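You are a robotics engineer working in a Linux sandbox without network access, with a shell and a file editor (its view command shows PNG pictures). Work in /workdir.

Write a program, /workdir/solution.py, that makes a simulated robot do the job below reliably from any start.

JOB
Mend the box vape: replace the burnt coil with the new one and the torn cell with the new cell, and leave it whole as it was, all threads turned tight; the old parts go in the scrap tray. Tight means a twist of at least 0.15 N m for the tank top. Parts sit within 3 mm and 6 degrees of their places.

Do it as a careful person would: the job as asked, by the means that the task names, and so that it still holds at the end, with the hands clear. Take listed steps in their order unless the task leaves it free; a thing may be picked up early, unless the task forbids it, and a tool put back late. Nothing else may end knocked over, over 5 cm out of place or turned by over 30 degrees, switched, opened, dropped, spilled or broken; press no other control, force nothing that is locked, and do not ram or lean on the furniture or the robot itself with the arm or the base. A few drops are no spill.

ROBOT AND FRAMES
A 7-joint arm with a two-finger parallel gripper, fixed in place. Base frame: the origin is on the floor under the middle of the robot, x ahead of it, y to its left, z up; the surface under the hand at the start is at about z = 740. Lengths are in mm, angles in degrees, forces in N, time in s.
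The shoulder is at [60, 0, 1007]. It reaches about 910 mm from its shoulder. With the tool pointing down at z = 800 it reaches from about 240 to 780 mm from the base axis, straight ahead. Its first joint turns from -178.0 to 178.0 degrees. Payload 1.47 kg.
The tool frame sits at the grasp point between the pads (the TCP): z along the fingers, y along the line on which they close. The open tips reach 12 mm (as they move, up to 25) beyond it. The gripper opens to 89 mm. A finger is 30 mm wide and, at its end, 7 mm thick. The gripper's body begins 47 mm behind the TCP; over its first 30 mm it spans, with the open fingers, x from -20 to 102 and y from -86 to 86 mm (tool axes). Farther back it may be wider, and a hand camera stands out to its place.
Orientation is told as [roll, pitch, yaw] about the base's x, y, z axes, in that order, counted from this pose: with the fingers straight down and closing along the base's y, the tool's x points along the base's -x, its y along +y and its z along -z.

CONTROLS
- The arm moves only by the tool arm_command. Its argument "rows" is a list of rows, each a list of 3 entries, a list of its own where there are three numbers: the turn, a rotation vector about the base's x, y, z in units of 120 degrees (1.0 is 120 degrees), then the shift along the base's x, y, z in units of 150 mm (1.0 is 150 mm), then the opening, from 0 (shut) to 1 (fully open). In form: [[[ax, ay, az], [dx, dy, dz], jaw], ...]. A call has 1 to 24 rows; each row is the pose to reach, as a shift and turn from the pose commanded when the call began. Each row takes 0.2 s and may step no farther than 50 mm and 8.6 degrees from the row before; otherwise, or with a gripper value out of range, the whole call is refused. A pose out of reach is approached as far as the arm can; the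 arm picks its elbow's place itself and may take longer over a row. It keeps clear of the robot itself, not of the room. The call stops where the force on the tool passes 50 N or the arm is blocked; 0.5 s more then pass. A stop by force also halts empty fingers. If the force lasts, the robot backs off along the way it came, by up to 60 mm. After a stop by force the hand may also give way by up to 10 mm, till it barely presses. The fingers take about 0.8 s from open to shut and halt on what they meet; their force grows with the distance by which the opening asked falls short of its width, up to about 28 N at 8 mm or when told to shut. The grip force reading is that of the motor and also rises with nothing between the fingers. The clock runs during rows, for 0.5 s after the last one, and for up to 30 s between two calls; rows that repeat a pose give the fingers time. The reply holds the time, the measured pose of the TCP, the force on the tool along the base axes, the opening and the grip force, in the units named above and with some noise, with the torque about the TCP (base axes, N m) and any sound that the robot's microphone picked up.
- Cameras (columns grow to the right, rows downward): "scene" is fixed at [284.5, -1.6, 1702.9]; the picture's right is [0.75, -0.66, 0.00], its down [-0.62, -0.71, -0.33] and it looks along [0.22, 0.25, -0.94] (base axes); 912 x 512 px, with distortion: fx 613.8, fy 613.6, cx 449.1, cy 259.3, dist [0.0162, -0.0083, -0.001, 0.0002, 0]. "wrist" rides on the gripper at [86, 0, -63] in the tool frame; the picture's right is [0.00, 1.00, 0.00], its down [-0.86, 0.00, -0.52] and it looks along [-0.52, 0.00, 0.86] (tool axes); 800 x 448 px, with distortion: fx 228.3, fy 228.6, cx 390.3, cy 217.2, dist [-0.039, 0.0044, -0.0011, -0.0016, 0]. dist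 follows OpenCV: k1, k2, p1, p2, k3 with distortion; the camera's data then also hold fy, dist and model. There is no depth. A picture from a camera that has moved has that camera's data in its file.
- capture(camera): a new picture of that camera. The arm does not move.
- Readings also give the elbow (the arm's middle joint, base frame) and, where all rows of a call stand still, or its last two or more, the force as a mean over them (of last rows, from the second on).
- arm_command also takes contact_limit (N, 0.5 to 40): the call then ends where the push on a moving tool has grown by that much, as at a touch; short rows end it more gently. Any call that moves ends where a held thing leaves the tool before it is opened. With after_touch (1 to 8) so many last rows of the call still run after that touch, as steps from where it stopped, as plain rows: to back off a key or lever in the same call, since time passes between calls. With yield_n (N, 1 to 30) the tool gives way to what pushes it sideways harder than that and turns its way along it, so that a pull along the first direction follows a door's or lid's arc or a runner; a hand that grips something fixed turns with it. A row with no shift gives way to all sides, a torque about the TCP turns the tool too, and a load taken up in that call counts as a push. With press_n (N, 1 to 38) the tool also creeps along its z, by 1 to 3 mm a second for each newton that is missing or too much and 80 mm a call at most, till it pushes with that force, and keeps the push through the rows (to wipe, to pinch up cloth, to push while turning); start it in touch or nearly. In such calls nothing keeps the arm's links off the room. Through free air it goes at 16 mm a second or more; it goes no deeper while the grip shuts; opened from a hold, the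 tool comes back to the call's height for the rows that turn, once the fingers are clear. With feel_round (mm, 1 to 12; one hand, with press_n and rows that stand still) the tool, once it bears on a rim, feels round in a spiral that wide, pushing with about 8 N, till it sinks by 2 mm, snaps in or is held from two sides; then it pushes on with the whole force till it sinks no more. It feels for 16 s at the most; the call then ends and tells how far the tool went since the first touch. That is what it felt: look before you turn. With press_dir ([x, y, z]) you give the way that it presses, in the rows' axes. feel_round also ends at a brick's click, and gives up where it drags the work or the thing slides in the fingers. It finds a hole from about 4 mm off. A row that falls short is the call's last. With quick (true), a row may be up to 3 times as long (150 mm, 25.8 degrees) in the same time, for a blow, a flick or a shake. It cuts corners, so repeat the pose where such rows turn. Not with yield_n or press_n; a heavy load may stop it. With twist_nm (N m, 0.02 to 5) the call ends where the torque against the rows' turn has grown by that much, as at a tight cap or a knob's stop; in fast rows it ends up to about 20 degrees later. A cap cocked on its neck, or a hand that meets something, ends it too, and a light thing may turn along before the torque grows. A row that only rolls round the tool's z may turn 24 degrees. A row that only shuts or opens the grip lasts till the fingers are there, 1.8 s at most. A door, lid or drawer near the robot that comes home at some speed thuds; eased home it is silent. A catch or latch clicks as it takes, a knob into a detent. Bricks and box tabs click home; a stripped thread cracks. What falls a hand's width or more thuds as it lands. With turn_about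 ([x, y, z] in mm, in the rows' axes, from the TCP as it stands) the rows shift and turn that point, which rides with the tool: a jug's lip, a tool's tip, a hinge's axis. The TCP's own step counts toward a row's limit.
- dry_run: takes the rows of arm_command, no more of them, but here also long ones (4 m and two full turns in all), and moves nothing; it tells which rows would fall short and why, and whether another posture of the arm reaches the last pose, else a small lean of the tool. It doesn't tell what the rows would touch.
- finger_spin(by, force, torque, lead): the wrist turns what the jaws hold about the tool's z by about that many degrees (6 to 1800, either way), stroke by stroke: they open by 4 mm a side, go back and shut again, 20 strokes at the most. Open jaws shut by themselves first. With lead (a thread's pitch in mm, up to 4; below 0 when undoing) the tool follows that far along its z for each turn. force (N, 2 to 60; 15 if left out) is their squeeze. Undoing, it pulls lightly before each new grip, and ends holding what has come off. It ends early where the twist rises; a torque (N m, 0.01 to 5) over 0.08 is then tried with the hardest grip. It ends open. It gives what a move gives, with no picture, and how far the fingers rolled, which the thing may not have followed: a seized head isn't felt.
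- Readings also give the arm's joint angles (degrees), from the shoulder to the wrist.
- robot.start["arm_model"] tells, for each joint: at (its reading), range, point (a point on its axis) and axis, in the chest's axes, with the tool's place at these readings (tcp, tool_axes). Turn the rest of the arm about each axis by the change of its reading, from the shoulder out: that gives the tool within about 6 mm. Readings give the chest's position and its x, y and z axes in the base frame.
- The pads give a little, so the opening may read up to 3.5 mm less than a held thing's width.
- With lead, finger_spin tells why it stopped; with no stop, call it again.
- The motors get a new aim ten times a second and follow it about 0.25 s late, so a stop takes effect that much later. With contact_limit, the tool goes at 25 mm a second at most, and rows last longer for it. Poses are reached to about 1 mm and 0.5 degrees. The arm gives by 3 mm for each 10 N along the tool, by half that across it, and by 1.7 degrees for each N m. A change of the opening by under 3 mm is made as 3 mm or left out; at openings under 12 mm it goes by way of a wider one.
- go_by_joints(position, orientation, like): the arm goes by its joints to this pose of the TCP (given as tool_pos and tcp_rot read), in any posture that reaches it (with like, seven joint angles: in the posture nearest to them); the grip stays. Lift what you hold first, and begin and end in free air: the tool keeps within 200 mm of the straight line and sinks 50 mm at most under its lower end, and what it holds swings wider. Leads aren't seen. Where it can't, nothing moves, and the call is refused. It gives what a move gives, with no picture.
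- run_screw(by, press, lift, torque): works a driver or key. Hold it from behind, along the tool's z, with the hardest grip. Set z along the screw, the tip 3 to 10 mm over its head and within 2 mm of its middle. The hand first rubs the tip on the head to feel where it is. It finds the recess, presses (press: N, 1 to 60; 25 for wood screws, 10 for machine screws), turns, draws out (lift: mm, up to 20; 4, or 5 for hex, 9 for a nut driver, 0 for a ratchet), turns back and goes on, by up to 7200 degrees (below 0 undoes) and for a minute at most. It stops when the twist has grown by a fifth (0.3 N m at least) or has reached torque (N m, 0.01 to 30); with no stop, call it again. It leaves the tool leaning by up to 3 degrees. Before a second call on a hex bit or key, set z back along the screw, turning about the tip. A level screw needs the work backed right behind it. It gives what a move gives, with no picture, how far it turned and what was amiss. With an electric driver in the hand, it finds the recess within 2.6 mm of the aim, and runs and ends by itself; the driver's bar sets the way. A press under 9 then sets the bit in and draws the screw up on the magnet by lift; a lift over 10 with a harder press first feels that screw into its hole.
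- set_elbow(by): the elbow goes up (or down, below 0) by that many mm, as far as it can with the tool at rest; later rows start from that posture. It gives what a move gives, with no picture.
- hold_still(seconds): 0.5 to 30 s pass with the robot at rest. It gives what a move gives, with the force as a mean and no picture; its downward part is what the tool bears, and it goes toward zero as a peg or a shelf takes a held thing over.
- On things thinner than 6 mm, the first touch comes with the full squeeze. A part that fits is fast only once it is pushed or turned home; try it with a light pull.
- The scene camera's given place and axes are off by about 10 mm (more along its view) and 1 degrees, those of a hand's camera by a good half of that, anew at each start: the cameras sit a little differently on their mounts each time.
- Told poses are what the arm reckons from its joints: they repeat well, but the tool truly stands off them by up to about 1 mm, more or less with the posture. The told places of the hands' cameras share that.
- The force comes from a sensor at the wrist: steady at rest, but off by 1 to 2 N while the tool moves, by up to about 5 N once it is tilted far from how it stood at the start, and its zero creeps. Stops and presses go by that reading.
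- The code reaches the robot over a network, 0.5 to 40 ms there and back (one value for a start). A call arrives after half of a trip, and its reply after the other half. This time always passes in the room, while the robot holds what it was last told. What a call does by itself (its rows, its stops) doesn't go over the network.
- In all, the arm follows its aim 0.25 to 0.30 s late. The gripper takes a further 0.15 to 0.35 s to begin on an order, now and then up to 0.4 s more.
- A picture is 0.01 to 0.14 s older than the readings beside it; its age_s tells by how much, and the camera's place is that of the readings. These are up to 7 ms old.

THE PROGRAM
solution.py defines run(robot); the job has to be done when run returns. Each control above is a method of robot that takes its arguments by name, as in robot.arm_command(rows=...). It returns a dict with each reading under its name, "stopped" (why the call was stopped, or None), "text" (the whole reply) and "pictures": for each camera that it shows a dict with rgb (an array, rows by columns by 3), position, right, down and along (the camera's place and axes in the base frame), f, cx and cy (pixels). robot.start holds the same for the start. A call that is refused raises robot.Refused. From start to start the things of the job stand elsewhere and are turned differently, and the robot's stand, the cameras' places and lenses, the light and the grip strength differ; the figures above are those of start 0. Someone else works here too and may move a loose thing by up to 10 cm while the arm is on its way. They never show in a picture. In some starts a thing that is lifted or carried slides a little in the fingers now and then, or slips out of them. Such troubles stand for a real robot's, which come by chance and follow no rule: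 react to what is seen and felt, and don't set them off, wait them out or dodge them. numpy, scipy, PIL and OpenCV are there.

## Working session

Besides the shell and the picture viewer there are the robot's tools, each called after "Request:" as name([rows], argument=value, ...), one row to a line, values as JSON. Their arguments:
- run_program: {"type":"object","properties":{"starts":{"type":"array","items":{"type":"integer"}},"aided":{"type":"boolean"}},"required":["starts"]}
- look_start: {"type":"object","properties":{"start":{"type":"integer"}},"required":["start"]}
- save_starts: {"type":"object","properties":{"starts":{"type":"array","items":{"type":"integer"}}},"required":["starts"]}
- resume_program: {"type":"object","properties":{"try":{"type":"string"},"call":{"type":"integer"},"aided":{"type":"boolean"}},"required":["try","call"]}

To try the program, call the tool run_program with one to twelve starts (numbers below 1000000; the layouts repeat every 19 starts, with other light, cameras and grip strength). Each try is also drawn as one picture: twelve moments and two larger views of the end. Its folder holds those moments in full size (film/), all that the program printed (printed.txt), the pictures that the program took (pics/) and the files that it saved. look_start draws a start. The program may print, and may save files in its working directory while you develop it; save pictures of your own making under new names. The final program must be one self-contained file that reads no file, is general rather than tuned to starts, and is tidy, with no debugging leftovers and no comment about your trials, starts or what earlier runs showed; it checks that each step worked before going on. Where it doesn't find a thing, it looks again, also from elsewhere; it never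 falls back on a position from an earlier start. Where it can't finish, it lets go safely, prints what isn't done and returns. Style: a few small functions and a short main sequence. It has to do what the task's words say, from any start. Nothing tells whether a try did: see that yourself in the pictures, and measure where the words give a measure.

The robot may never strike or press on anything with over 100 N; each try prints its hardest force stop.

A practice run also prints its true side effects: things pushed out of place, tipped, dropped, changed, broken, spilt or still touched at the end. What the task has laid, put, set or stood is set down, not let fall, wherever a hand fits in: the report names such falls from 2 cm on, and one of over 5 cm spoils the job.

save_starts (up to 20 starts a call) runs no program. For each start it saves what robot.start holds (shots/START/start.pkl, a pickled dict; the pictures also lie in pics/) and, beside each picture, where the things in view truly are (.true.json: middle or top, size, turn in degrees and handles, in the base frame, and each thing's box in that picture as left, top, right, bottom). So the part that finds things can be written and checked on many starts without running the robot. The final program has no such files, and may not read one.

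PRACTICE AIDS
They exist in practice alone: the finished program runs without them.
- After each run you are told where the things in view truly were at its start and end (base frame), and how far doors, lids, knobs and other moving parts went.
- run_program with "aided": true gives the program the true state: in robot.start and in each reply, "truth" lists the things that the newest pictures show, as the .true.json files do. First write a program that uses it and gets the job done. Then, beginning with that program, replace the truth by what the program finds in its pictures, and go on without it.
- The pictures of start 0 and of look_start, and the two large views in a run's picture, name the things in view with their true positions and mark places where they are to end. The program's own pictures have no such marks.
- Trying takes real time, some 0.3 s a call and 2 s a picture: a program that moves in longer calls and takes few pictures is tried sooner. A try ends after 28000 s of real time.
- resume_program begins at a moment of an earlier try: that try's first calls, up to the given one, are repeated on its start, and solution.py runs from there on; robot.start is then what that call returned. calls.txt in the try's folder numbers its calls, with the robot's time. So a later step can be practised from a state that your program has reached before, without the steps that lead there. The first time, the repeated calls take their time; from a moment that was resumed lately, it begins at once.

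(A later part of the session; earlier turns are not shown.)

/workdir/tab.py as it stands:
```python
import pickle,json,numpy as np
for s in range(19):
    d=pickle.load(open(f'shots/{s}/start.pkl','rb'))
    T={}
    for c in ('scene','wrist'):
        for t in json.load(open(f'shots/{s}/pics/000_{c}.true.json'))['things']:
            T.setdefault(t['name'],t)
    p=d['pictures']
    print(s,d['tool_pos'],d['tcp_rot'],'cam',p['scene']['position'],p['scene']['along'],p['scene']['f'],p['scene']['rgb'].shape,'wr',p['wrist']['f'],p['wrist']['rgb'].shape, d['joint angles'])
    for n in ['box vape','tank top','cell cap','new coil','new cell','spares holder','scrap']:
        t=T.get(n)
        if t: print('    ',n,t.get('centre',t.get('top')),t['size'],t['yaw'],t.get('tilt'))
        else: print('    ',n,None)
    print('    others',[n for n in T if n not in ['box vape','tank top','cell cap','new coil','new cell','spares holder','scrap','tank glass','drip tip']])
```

View /workdir/pics/m_scene_0.png

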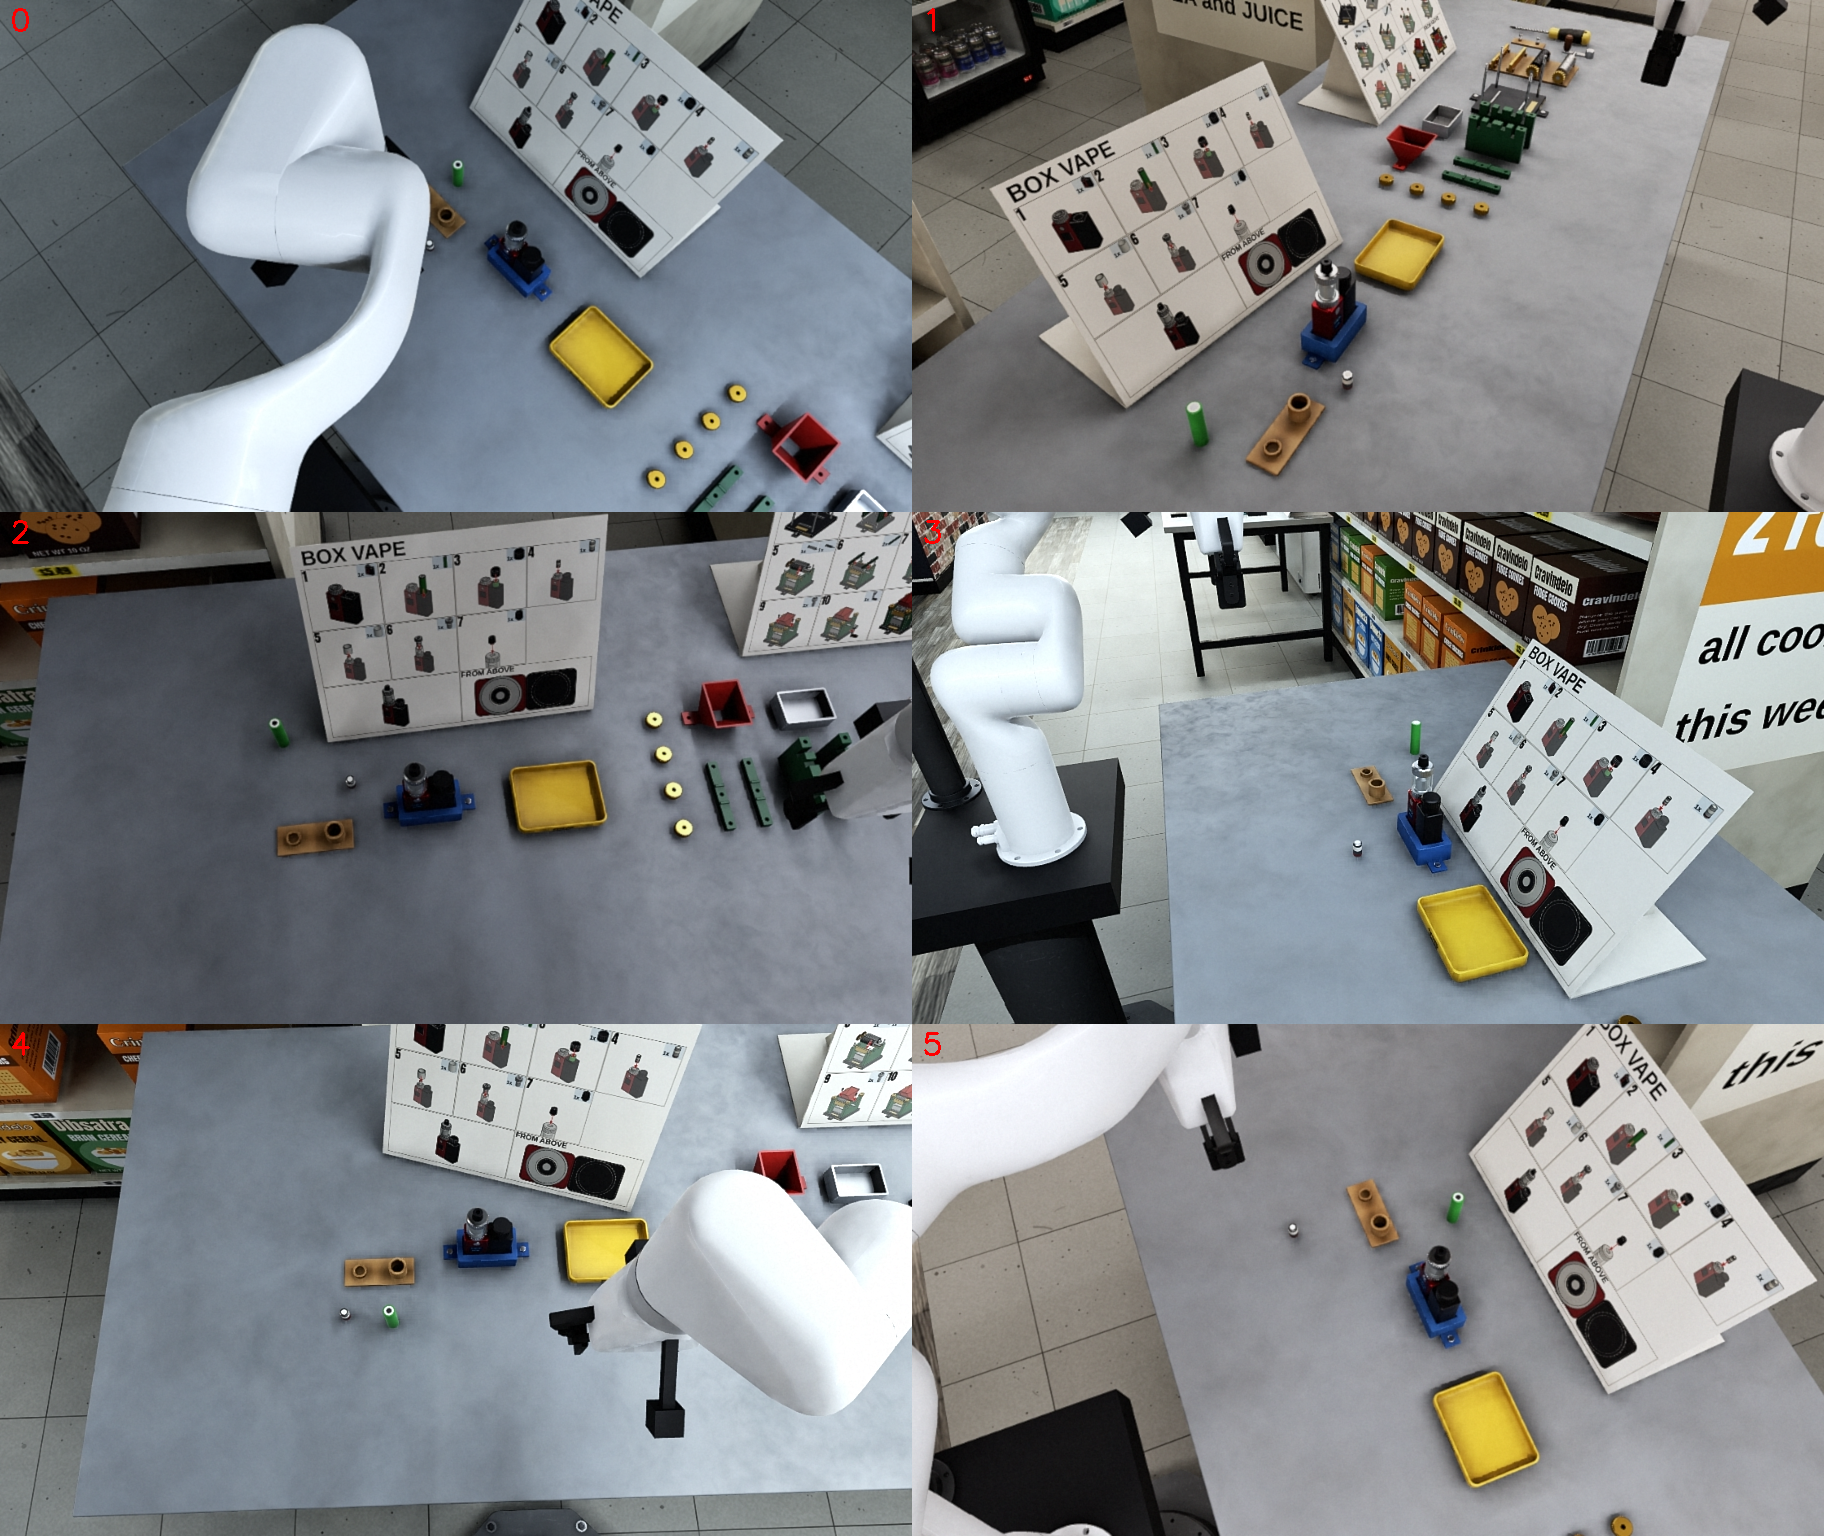

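View /workdir/pics/m_scene_6.png

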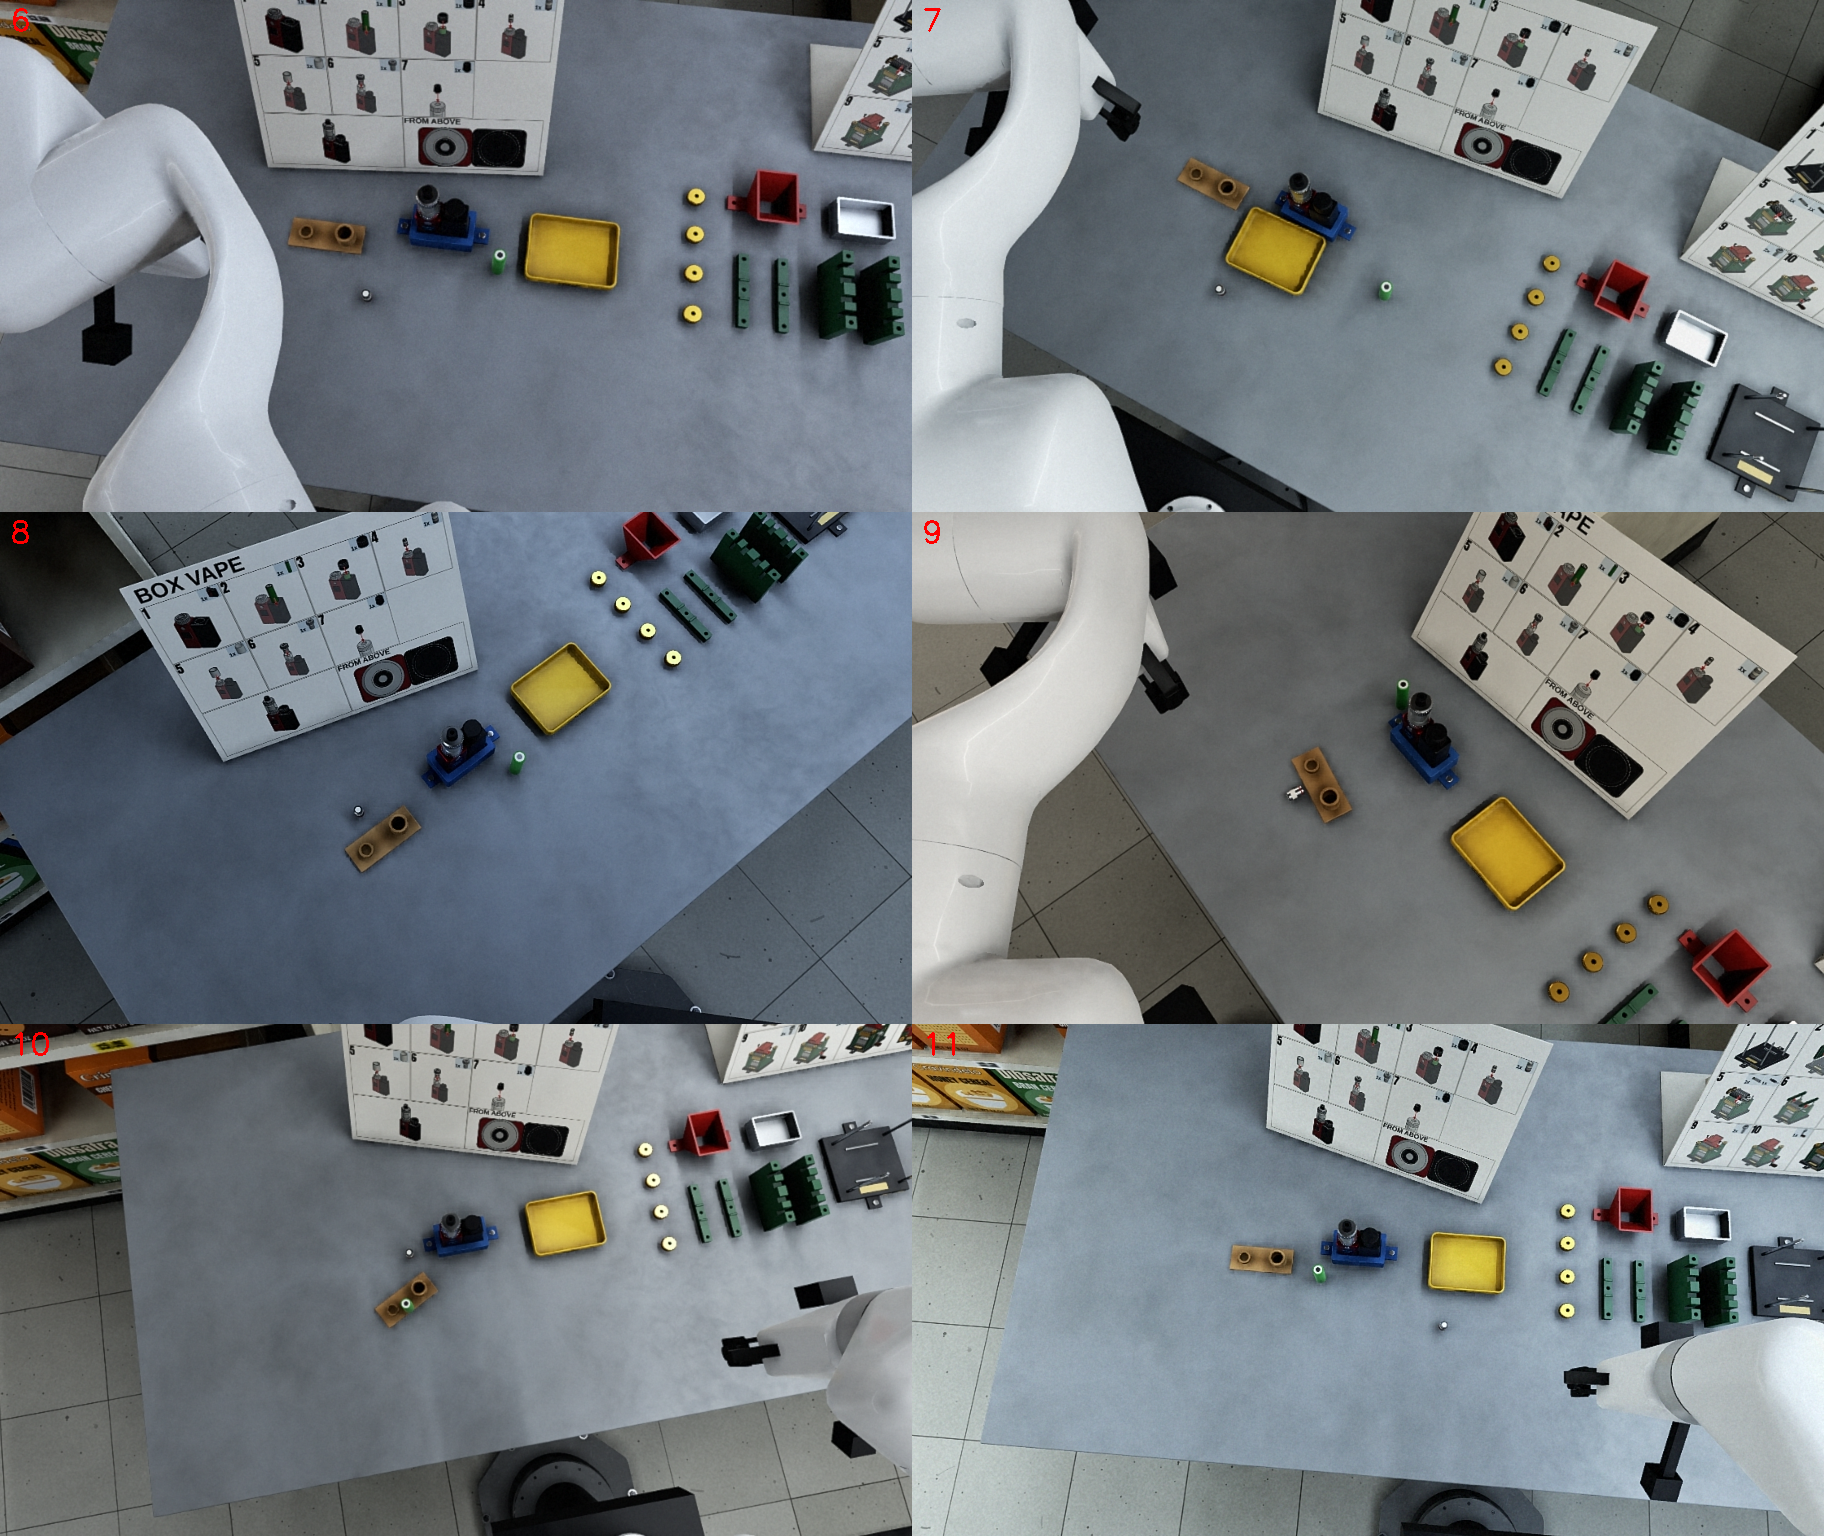

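View /workdir/pics/m_scene_12.png

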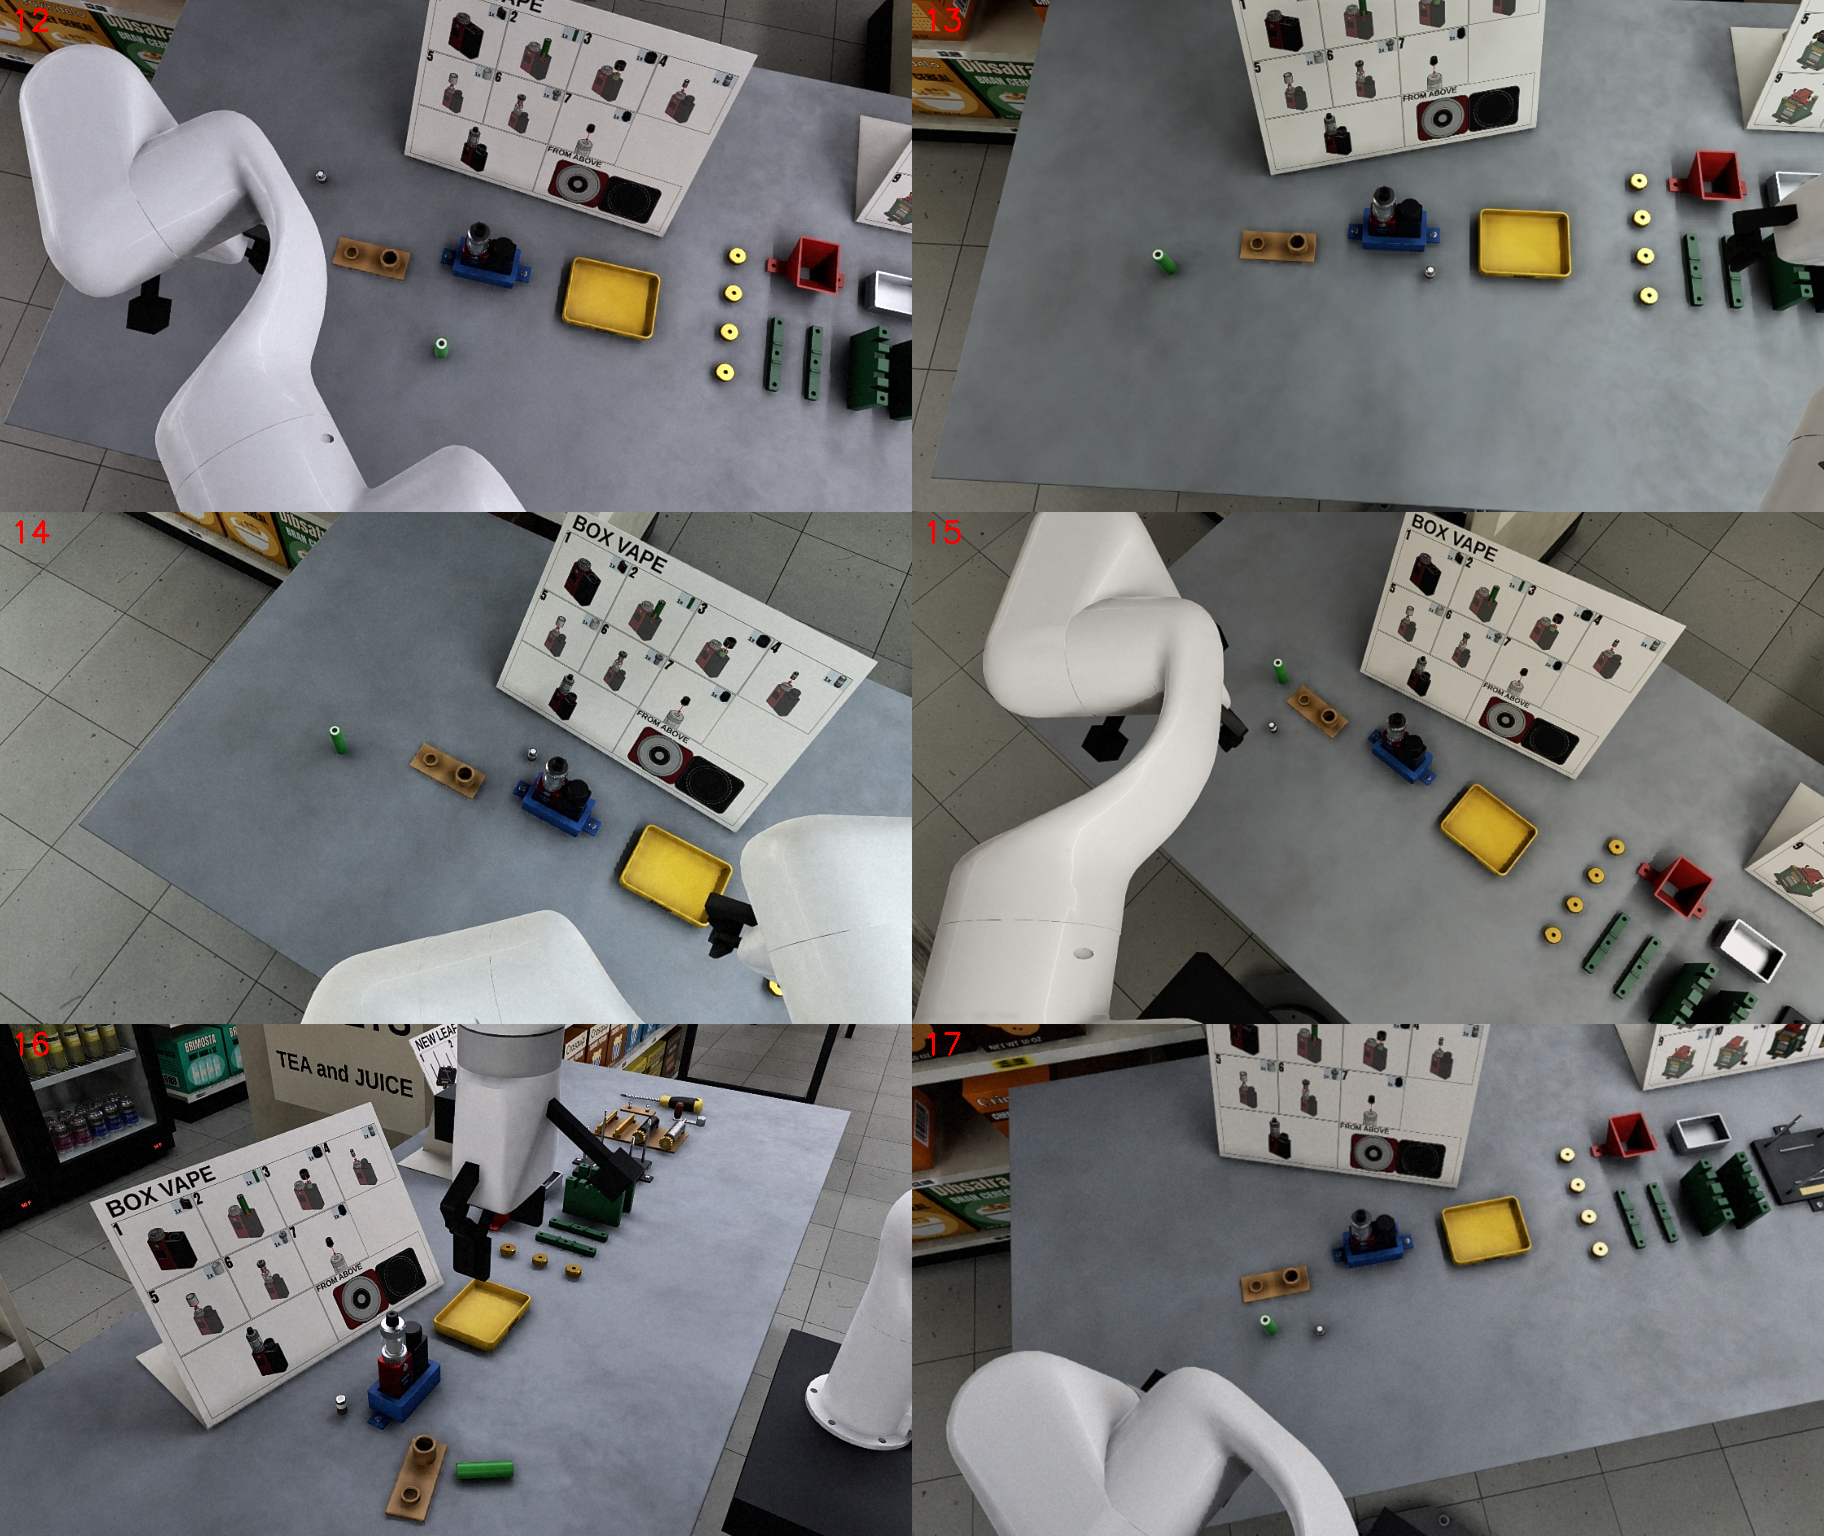

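Request:
save_starts(starts=[19,20,21,22,23,24,25,26,27,28,29,30,31,32,33,34,35,36,37])

```text
shots/19: start.pkl, pics/000_scene.true.json, pics/000_wrist.true.json
shots/20: start.pkl, pics/000_scene.true.json, pics/000_wrist.true.json
shots/21: start.pkl, pics/000_scene.true.json, pics/000_wrist.true.json
shots/22: start.pkl, pics/000_scene.true.json, pics/000_wrist.true.json
shots/23: start.pkl, pics/000_scene.true.json, pics/000_wrist.true.json
shots/24: start.pkl, pics/000_scene.true.json, pics/000_wrist.true.json
shots/25: start.pkl, pics/000_scene.true.json, pics/000_wrist.true.json
shots/26: start.pkl, pics/000_scene.true.json, pics/000_wrist.true.json
shots/27: start.pkl, pics/000_scene.true.json, pics/000_wrist.true.json
shots/28: start.pkl, pics/000_scene.true.json, pics/000_wrist.true.json
shots/29: start.pkl, pics/000_scene.true.json, pics/000_wrist.true.json
shots/30: start.pkl, pics/000_scene.true.json, pics/000_wrist.true.json
shots/31: start.pkl, pics/000_scene.true.json, pics/000_wrist.true.json
shots/32: start.pkl, pics/000_scene.true.json, pics/000_wrist.true.json
shots/33: start.pkl, pics/000_scene.true.json, pics/000_wrist.true.json
shots/34: start.pkl, pics/000_scene.true.json, pics/000_wrist.true.json
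shots/35: start.pkl, pics/000_scene.true.json, pics/000_wrist.true.json
shots/36: start.pkl, pics/000_scene.true.json, pics/000_wrist.true.json
shots/37: start.pkl, pics/000_scene.true.json, pics/000_wrist.true.json
```

```bash
cd /workdir; sed -i 's/for s in range(19)/for s in [19,20,26,28,29,35]/' tab.py; python3 tab.py; python3 - <<'E'
import pickle
for s in range(0,38,3):
    d=pickle.load(open(f'/workdir/shots/{s}/start.pkl','rb'))
    p=d['pictures']['wrist']; print(s,p['f'],p['fy'],p['cx'],p['cy'],p['dist'],p['position']-d['tool_pos'],p['along'], d['grip_width'])
E
```

```text
19 [474.4, -115.4, 1046.6] [0.0, 0.0, 0.0] cam [ 258.4   67.4 1721.9] [ 0.2794  0.1478 -0.9487] 645.1 (512, 912, 3) wr 228.3 (448, 800, 3) [-48.6, -11.2, 30.0, 114.1, 5.7, 75.7, 159.5]
     box vape None
     tank top [570.0, 193.0, 853.0] [30.0, 30.0, 40.0] -90.0 0
     cell cap [570.0, 157.0, 831.0] [28.0, 28.0, 21.0] -90.0 0
     new coil [487.0, 297.0, 752.0] [13.0, 13.0, 24.0] 45.0 0
     new cell [602.0, 354.0, 772.0] [18.0, 18.0, 65.0] 128.0 0
     spares holder None
     scrap [560.0, -15.0, 744.0] [124.0, 94.0] -90.0 None
    others ['thumb nut', 'scrap tray', 'bearing bar', 'side frame', 'mill hopper']
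20 [390.7, -27.0, 1100.6] [0.0, 0.1, -0.1] cam [ 342.9  671.2 1338.7] [ 0.3687 -0.7528 -0.5453] 686.5 (512, 912, 3) wr 228.3 (448, 800, 3) [69.8, -49.8, -44.3, 118.6, -32.8, 99.9, -148.7]
     box vape [670.0, 75.0, 790.0] [72.0, 30.0, 85.0] -90.0 0
     tank top [670.0, 93.0, 853.0] [30.0, 30.0, 40.0] -90.0 0
     cell cap [670.0, 57.0, 831.0] [28.0, 28.0, 21.0] -90.0 0
     new coil [610.0, 147.0, 752.0] [13.0, 13.0, 24.0] 69.0 0
     new cell [724.0, 302.0, 772.0] [18.0, 18.0, 65.0] -52.0 0
     spares holder None
     scrap [660.0, -115.0, 744.0] [124.0, 94.0] -90.0 None
    others []
26 [441.8, -137.7, 1098.5] [0.0, 0.0, 0.0] cam [ 258.3  247.8 1697.8] [ 0.2466 -0.2929 -0.9238] 559.0 (512, 912, 3) wr 228.3 (448, 800, 3) [-44.5, -15.0, 21.0, 109.8, 5.3, 84.2, 155.3]
     box vape [570.0, 75.0, 790.0] [72.0, 30.0, 85.0] -90.0 0
     tank top [570.0, 93.0, 853.0] [30.0, 30.0, 40.0] -90.0 0
     cell cap [570.0, 57.0, 831.0] [28.0, 28.0, 21.0] -90.0 0
     new coil [394.0, 144.0, 752.0] [13.0, 13.0, 24.0] 48.0 0
     new cell [507.0, -82.0, 772.0] [18.0, 18.0, 65.0] -104.0 0
     spares holder None
     scrap [488.0, 99.0, 744.0] [124.0, 94.0] -87.0 None
    others ['thumb nut', 'bearing bar', 'scrap tray']
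28 [406.7, 345.9, 1039.6] [0.0, 0.0, 0.0] cam [ 377.3   86.8 1704.4] [ 0.2241  0.1052 -0.9689] 686.2 (512, 912, 3) wr 228.3 (448, 800, 3) [43.4, 2.0, 1.6, 102.5, -0.1, 75.4, -135.0]
     box vape [620.0, 275.0, 790.0] [72.0, 30.0, 85.0] -90.0 0
     tank top [620.0, 293.0, 853.0] [30.0, 30.0, 40.0] -90.0 0
     cell cap [620.0, 257.0, 831.0] [28.0, 28.0, 21.0] -90.0 0
     new coil [433.0, 336.0, 746.0] [13.0, 13.0, 24.0] -100.0 90
     new cell [643.0, 353.0, 772.0] [18.0, 18.0, 65.0] 132.0 0
     spares holder [471.0, 325.0, 753.0] [110.0, 45.0, 27.0] -100.0 0
     scrap [610.0, 85.0, 744.0] [124.0, 94.0] -90.0 None
    others ['scrap tray']
29 [422.4, -11.2, 1067.4] [0.0, 0.0, -0.1] cam [ 432.4  197.9 1713.6] [ 0.1403 -0.0351 -0.9895] 553.7 (512, 912, 3) wr 228.3 (448, 800, 3) [75.4, -47.5, -51.1, 120.0, -35.1, 93.6, -147.1]
     box vape [670.0, 175.0, 790.0] [72.0, 30.0, 85.0] -90.0 0
     tank top [670.0, 193.0, 853.0] [30.0, 30.0, 40.0] -90.0 0
     cell cap [670.0, 157.0, 831.0] [28.0, 28.0, 21.0] -90.0 0
     new coil [657.0, 270.0, 752.0] [13.0, 13.0, 24.0] -120.0 0
     new cell [562.0, 289.0, 777.0] [18.0, 18.0, 65.0] -103.0 0
     spares holder None
     scrap [660.0, -15.0, 744.0] [124.0, 94.0] -90.0 None
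    others ['scrap tray', 'thumb nut']
35 [427.1, -5.6, 1147.2] [0.1, 0.0, -0.1] cam [ 162.5  222.2 1676.5] [ 0.3804  0.0234 -0.9245] 686.5 (512, 912, 3) wr 228.3 (448, 800, 3) [-87.5, -46.2, 49.7, 103.7, 35.1, 106.9, 143.3]
     box vape None
     tank top [570.0, 293.0, 853.0] [30.0, 30.0, 40.0] -90.0 0
     cell cap [570.0, 257.0, 831.0] [28.0, 28.0, 21.0] -90.0 0
     new coil [620.0, 344.0, 752.0] [13.0, 13.0, 24.0] 152.0 0
     new cell [417.0, 335.0, 749.0] [18.0, 18.0, 65.0] -55.0 90
     spares holder None
     scrap [560.0, 85.0, 744.0] [124.0, 94.0] -90.0 None
    others ['thumb nut', 'scrap tray', 'bearing bar']
0 228.3 228.6 390.3 217.2 [-0.039   0.0044 -0.0011 -0.0016  0.    ] [-86.1   0.1  64.5] [ 5.178e-01 -6.000e-04 -8.555e-01] 88.8
3 228.3 228.6 390.3 217.2 [-0.039   0.0044 -0.0011 -0.0016  0.    ] [-85.9   0.1  64.4] [ 0.5177 -0.0024 -0.8556] 88.8
6 228.3 228.6 390.3 217.2 [-0.039   0.0044 -0.0011 -0.0016  0.    ] [-85.7   0.   64.5] [ 0.5178  0.     -0.8555] 89.0
9 228.3 228.6 390.3 217.2 [-0.039   0.0044 -0.0011 -0.0016  0.    ] [-86.1   0.   64.2] [ 0.5167  0.001  -0.8562] 88.8
12 228.3 228.6 390.3 217.2 [-0.039   0.0044 -0.0011 -0.0016  0.    ] [-85.8   0.1  64.3] [ 5.182e-01 -3.000e-04 -8.553e-01] 88.7
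15 228.3 228.6 390.3 217.2 [-0.039   0.0044 -0.0011 -0.0016  0.    ] [-86.2   0.3  64.7] [ 0.517  -0.0039 -0.856 ] 88.9
18 228.3 228.6 390.3 217.2 [-0.039   0.0044 -0.0011 -0.0016  0.    ] [-86.    0.3  64.5] [ 0.519  -0.0023 -0.8548] 88.8
21 228.3 228.6 390.3 217.2 [-0.039   0.0044 -0.0011 -0.0016  0.    ] [-85.8  -0.2  64.2] [ 0.5181 -0.0013 -0.8553] 88.8
24 228.3 228.6 390.3 217.2 [-0.039   0.0044 -0.0011 -0.0016  0.    ] [-85.7   0.   64.7] [ 0.5157 -0.0011 -0.8568] 88.8
27 228.3 228.6 390.3 217.2 [-0.039   0.0044 -0.0011 -0.0016  0.    ] [-86.   -0.2  64.3] [ 0.5168  0.0011 -0.8562] 88.8
30 228.3 228.6 390.3 217.2 [-0.039   0.0044 -0.0011 -0.0016  0.    ] [-85.8  -0.1  64.2] [ 5.163e-01 -7.000e-04 -8.564e-01] 88.9
33 228.3 228.6 390.3 217.2 [-0.039   0.0044 -0.0011 -0.0016  0.    ] [-86.    0.   64.3] [ 5.180e-01  3.000e-04 -8.554e-01] 88.9
36 228.3 228.6 390.3 217.2 [-0.039   0.0044 -0.0011 -0.0016  0.    ] [-86.2   0.   64.2] [ 5.164e-01  6.000e-04 -8.563e-01] 88.7
```

```bash
mkdir -p /workdir/dev; cd /workdir/dev; cat > xlib.py <<'E'
import pickle, numpy as np, cv2
from scipy.spatial.transform import Rotation as Rot
R0=np.diag([-1.,1,-1])
def rot(rpy): return Rot.from_euler('xyz',rpy,degrees=True).as_matrix()@R0
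class Arm:
    def __init__(s,robot):
        s.r=robot; s.last=robot.start; s.jaw=min(1,robot.start['grip_width']/88.8); s.n=0; s.log=[]
    @property
    def pos(s): return np.array(s.last['tool_pos'],float)
    @property
    def R(s): return rot(s.last['tcp_rot'])
    def say(s,tag=''):
        l=s.last
        print(tag,'t',l['time'],l['tool_pos'],l['tcp_rot'],'F',l['ft_force'],'M',l['moment'],'w',l['grip_width'],'gf',l['grip_force'],'stop',l['stopped'],'j7',l['joint angles'][6])
    def call(s,name,show=False,**k):
        s.last=getattr(s.r,name)(**k)
        if show: print(name,{a:b for a,b in k.items() if a!='rows'},'\n   '+s.last['text'].replace('\n',' | '))
        return s.last
    def move(s,pos=None,R=None,jaw=None,step=40,turn=8,hold=1,show=False,**k):
        if jaw is not None: s.jaw=jaw
        d=np.zeros(3) if pos is None else np.array(pos,float)-s.pos
        w=np.zeros(3) if R is None else Rot.from_matrix(R@s.R.T).as_rotvec(degrees=True)
        n=max(1,int(np.ceil(max(np.linalg.norm(d)/step,np.linalg.norm(w)/turn))))
        done=0
        while done<n:
            m=min(24-hold,n-done)
            rows=[[list(w*i/n/120),list(d*i/n/150),s.jaw] for i in range(1,m+1)]
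            done+=m
            if done==n: rows+=[rows[-1]]*hold
            s.call('arm_command',show=show,rows=rows,**k)
            if s.last['stopped']: print('STOP',s.last['stopped']); break
        return s.last
    def grip(s,mm,show=False):
        s.jaw=mm/88.8
        return s.call('arm_command',show=show,rows=[[[0,0,0],[0,0,0],s.jaw]]*2)
    def snap(s,name,cam='wrist'):
        r=s.r.capture(camera=cam)
        p=r['pictures'][cam]
        pickle.dump(dict(pic=p,pos=s.last['tool_pos'],rot=s.last['tcp_rot'],truth=r.get('truth'),w=s.last['grip_width']),open(f'{name}.pkl','wb'))
        cv2.imwrite(f'{name}.png',p['rgb'][:,:,::-1])
        return r
def truth(r,name):
    t=r.get('truth')
    if isinstance(t,dict): t=t.get('things',t)
    for x in t:
        if x['name']==name: return x
E
cat > e1.py <<'E'
def run(robot):
    a=Arm(robot)
    print(robot.start.get('truth'))
    a.move([480,193,1000],rot([0,0,0]),show=True)
    print(a.last.keys(), a.last['pictures'].keys())
    r=a.snap('a0'); print(r.keys(), r['text'])
    a.move([570,193,930]); a.snap('a1')
    # board
    a.move([600,175,1000],rot([0,-25,0])); a.say(); a.snap('b0')
    a.move([700,260,980],rot([0,-25,0])); a.say(); a.snap('b1')
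    a.move([700,100,980],rot([0,-25,0])); a.say(); a.snap('b2')
    a.move([560,175,1000],rot([0,0,0]))
    a.move([487,297,900]); a.move([487,297,800]); a.snap('c0')
    a.move([487,297,900]); a.move([602,354,900]); a.move([602,354,845]); a.snap('c1')
    a.move([480,300,950]); a.move([440,175,950]); a.move([470,175,860],rot([0,-30,0])); a.snap('v0')
    a.move([520,175,850],rot([0,-30,0])); a.snap('v1')
    a.grip(0,True); a.snap('g0')
E
cat xlib.py e1.py > ../solution.py
```

```text
(no output)
```

Request:
run_program(starts=[0], aided=true)

```text
start 0: the program ran to its end; ended at 25 s after 26 calls; force stops 0; side effects: none; picture: runs/004_start0/film.png
truly, at the start (base frame, mm): new coil middle [487.0, 297.0, 752.0], turned 45.0 degrees; tank glass middle [570.0, 193.0, 845.0], turned -90.0 degrees; new cell middle [602.0, 354.0, 772.0], turned 128.0 degrees; tank top middle [570.0, 193.0, 853.0], turned -90.0 degrees; drip tip middle [570.0, 193.0, 878.0], turned -90.0 degrees; cell cap middle [570.0, 157.0, 831.0], turned -90.0 degrees; scrap top [560.0, -15.0, 744.0], turned -90.0 degrees; box vape middle [570.0, 175.0, 790.0], turned -90.0 degrees; spares holder middle [540.0, 345.0, 753.0], turned -90.0 degrees
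truly, at the end (base frame, mm): new coil middle [487.0, 297.0, 752.0], turned 45.0 degrees; tank glass middle [570.0, 193.0, 845.0], turned -90.0 degrees; new cell middle [602.0, 354.0, 772.0], turned 128.0 degrees; tank top middle [570.0, 193.0, 853.0], turned -90.0 degrees; drip tip middle [570.0, 193.0, 878.0], turned -90.0 degrees; cell cap middle [570.0, 157.0, 831.0], turned -90.0 degrees; scrap top [560.0, -15.0, 744.0], turned -90.0 degrees; box vape middle [570.0, 175.0, 790.0], turned -90.0 degrees; spares holder middle [540.0, 345.0, 753.0], turned -90.0 degrees; scrap tray middle [560.0, -15.0, 750.0], turned -90.0 degrees; vape leaflet middle [805.0, 236.0, 873.0], turned -92.0 degrees; thumb nut middle [550.0, -190.0, 747.0], turned -90.0 degrees; thumb nut middle [490.0, -190.0, 747.0], turned -90.0 degrees; thumb nut middle [610.0, -190.0, 747.0], turned -90.0 degrees; thumb nut middle [670.0, -190.0, 747.0], turned -90.0 degrees; bearing bar middle [535.0, -260.0, 747.0], turned -90.0 degrees
02.0, 354.0, 772.0], 'size': [18.0, 18.0, 65.0], 'yaw': 128.0, 'tilt': 0, 'foot_top_z': [740.0, 805.0]}, {'name': 'tank top', 'centre': [570.0, 193.0, 853.0], 'size': [30.0, 30.0, 40.0], 'yaw': -90.0, 'tilt': 0, 'foot_top_z': [833.0, 873.0]}, {'name': 'drip tip', 'centre': [570.0, 193.0, 878.0], 'size': [16.0, 16.0, 19.0], 'yaw': -90.0, 'tilt': 0, 'foot_top_z': [868.0, 887.0]}, {'name': 'cell cap', 'centre': [570.0, 157.0, 831.0], 'size': [28.0, 28.0, 21.0], 'yaw': -90.0, 'tilt': 0, 'foot_top_z': [820.0, 841.0]}, {'name': 'scrap', 'top': [560.0, -15.0, 744.0], 'size': [124.0, 94.0], 'yaw': -90.0}, {'name': 'box vape', 'centre': [570.0, 175.0, 790.0], 'size': [72.0, 30.0, 85.0], 'yaw': -90.0, 'tilt': 0, 'foot_top_z': [748.0, 833.0]}, {'name': 'spares holder', 'centre':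 [540.0, 345.0, 753.0], 'size': [110.0, 45.0, 27.0], 'yaw': -90.0, 'tilt': 0, 'foot_top_z': [740.0, 767.0]}]
arm_command {} 
   time: 1.6 | tool_pos: [480.2, 193.0, 1000.1] | tcp_rot: [0.0, 0.0, -0.1] | ft_force: [-0.3, -0.1, -0.2] | moment: [0.02, -0.04, -0.01] | grip_width: 88.8 | grip_force: 0.1 | joint angles: [42.3, -2.6, -17.3, 114.3, -0.8, 68.2, -154.6] | elbow: [97.9, 12.9, 1301.9] | joints allow a turn about the tool's z of: [330.0, -20.0] | chest position: [0.2, -0.1, 1006.9] | chest axes: [[1.0, 0.0, 0.0], [0.0, 1.0, 0.0], [0.0, 0.0, 1.0]]
dict_keys(['stopped', 'text', 'time', 'tool_pos', 'tcp_rot', 'ft_force', 'moment', 'grip_width', 'grip_force', 'joint angles', 'elbow', "joints allow a turn about the tool's z of", 'chest position', 'chest axes', 'truth', 'pictures']) dict_keys([])
dict_keys(['stopped', 'text', 'taken', 'truth', 'pictures']) taken
 t 4.6 [599.4, 174.8, 999.9] [-0.1, -25.0, 0.2] F [-0.4, 0.0, 0.6] M [0.0, -0.01, 0.0] w 88.8 gf 0.0 stop None j7 -151.6
 t 6.2 [700.6, 260.5, 979.6] [-0.1, -24.9, 0.1] F [-0.8, -0.5, 0.0] M [0.06, -0.1, 0.03] w 88.8 gf 0.0 stop None j7 -154.3
 t 8.2 [699.1, 99.9, 980.2] [-0.1, -25.0, 0.1] F [-0.6, 0.0, 0.3] M [-0.01, -0.05, -0.01] w 88.8 gf 0.1 stop None j7 -172.4
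arm_command {} 
   time: 25.3 | tool_pos: [520.4, 174.6, 849.7] | tcp_rot: [-0.1, -29.9, 0.0] | ft_force: [-0.9, -0.3, 0.3] | mean force: [-0.93, -0.33, 0.4] | moment: [0.04, -0.09, 0.02] | grip_width: 0.0 | grip_force: 18.9 | joint angles: [22.5, 5.3, -4.8, 140.8, -58.4, 9.9, -106.3] | elbow: [135.0, 26.0, 1294.1] | joints allow a turn about the tool's z of: [360.0, -70.0] | chest position: [0.2, -0.1, 1006.9] | chest axes: [[1.0, 0.0, 0.0], [0.0, 1.0, 0.0], [0.0, 0.0, 1.0]]
```

```bash
cd /workdir; ls runs/004_start0 runs/004_start0/*/; cat runs/004_start0/calls.txt | head -40
```

```text
runs/004_start0:
a0.pkl
a0.png
a1.pkl
a1.png
b0.pkl
b0.png
b1.pkl
b1.png
b2.pkl
b2.png
c0.pkl
c0.png
c1.pkl
c1.png
calls.txt
film
film.png
g0.pkl
g0.png
pics
printed.txt
solution.py
v0.pkl
v0.png
v1.pkl
v1.png

runs/004_start0/film/:
00_0s.png
01_0s.png
02_6s.png
03_6s.png
04_12s.png
05_12s.png
06_17s.png
07_17s.png
08_23s.png
09_23s.png
10_25s.png
11_25s.png

runs/004_start0/pics/:
000_scene.json
000_scene.png
000_wrist.json
000_wrist.png
002_wrist.json
002_wrist.png
004_wrist.json
004_wrist.png
006_wrist.json
006_wrist.png
009_wrist.json
009_wrist.png
011_wrist.json
011_wrist.png
016_wrist.json
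016_wrist.png
021_wrist.json
021_wrist.png
025_wrist.json
025_wrist.png
028_wrist.json
028_wrist.png
030_wrist.json
030_wrist.png
1 1.6 s arm_command
2 1.6 s capture
3 3.0 s arm_command
4 3.0 s capture
5 4.6 s arm_command
6 4.6 s capture
7 6.2 s arm_command
8 6.3 s capture
9 8.2 s arm_command
10 8.2 s capture
11 9.9 s arm_command
12 11.7 s arm_command
13 13.0 s arm_command
14 13.1 s capture
15 14.4 s arm_command
16 16.0 s arm_command
17 17.1 s arm_command
18 17.2 s capture
19 18.9 s arm_command
20 20.5 s arm_command
21 22.1 s arm_command
22 22.1 s capture
23 23.3 s arm_command
24 23.4 s capture
25 25.3 s arm_command
26 25.4 s capture
```

View /workdir/runs/004_start0/film.png

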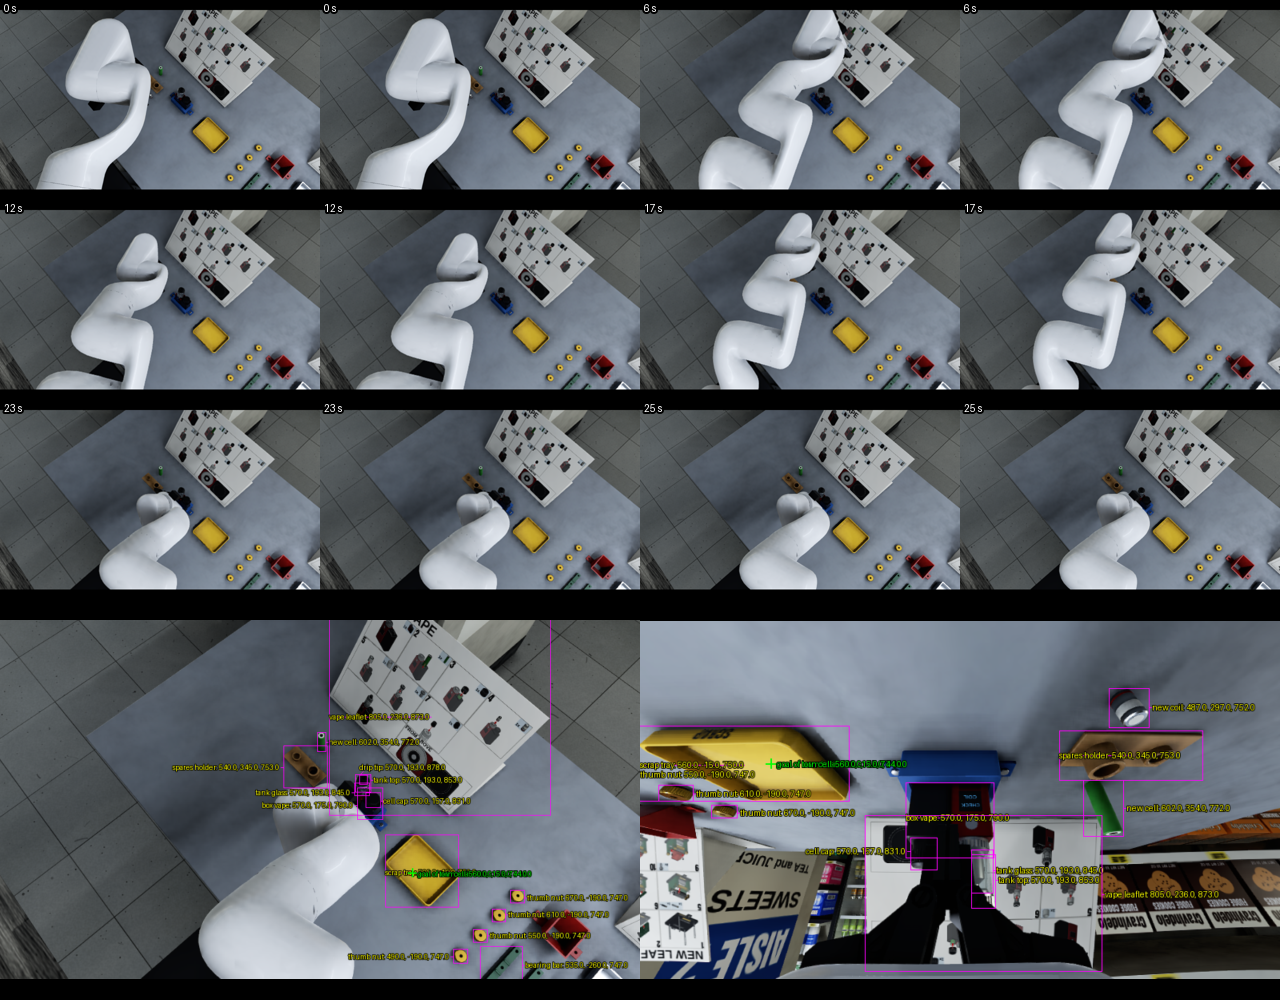

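```bash
cd /workdir; cat > dev/mont.py <<'E'
import sys,cv2,numpy as np
# usage: mont.py out cols scale x0,y0,x1,y1|full rot files...
out,cols,sc,box,ro=sys.argv[1],int(sys.argv[2]),float(sys.argv[3]),sys.argv[4],int(sys.argv[5])
ims=[]
for f in sys.argv[6:]:
    im=cv2.imread(f)
    if box!='full':
        x0,y0,x1,y1=map(int,box.split(',')); im=im[y0:y1,x0:x1]
    if ro: im=im[::-1,::-1]
    im=cv2.resize(im,None,fx=sc,fy=sc,interpolation=cv2.INTER_CUBIC if sc>=1 else cv2.INTER_AREA)
    cv2.putText(im,'/'.join(f.split('/')[-2:])[-30:-4],(4,14),0,0.45,(0,0,255),1)
    ims.append(im)
h=max(i.shape[0] for i in ims); w=max(i.shape[1] for i in ims)
ims=[cv2.copyMakeBorder(i,0,h-i.shape[0],0,w-i.shape[1],0) for i in ims]
while len(ims)%cols: ims.append(np.zeros_like(ims[0]))
cv2.imwrite(out,np.vstack([np.hstack(ims[i:i+cols]) for i in range(0,len(ims),cols)]))
E
R=runs/004_start0; python3 dev/mont.py pics/t1.png 1 2 full 1 $R/b1.png $R/b2.png; python3 dev/mont.py pics/t2.png 2 2 200,0,600,448 1 $R/a1.png $R/c0.png $R/c1.png $R/v1.png
```

```text
(no output)
```

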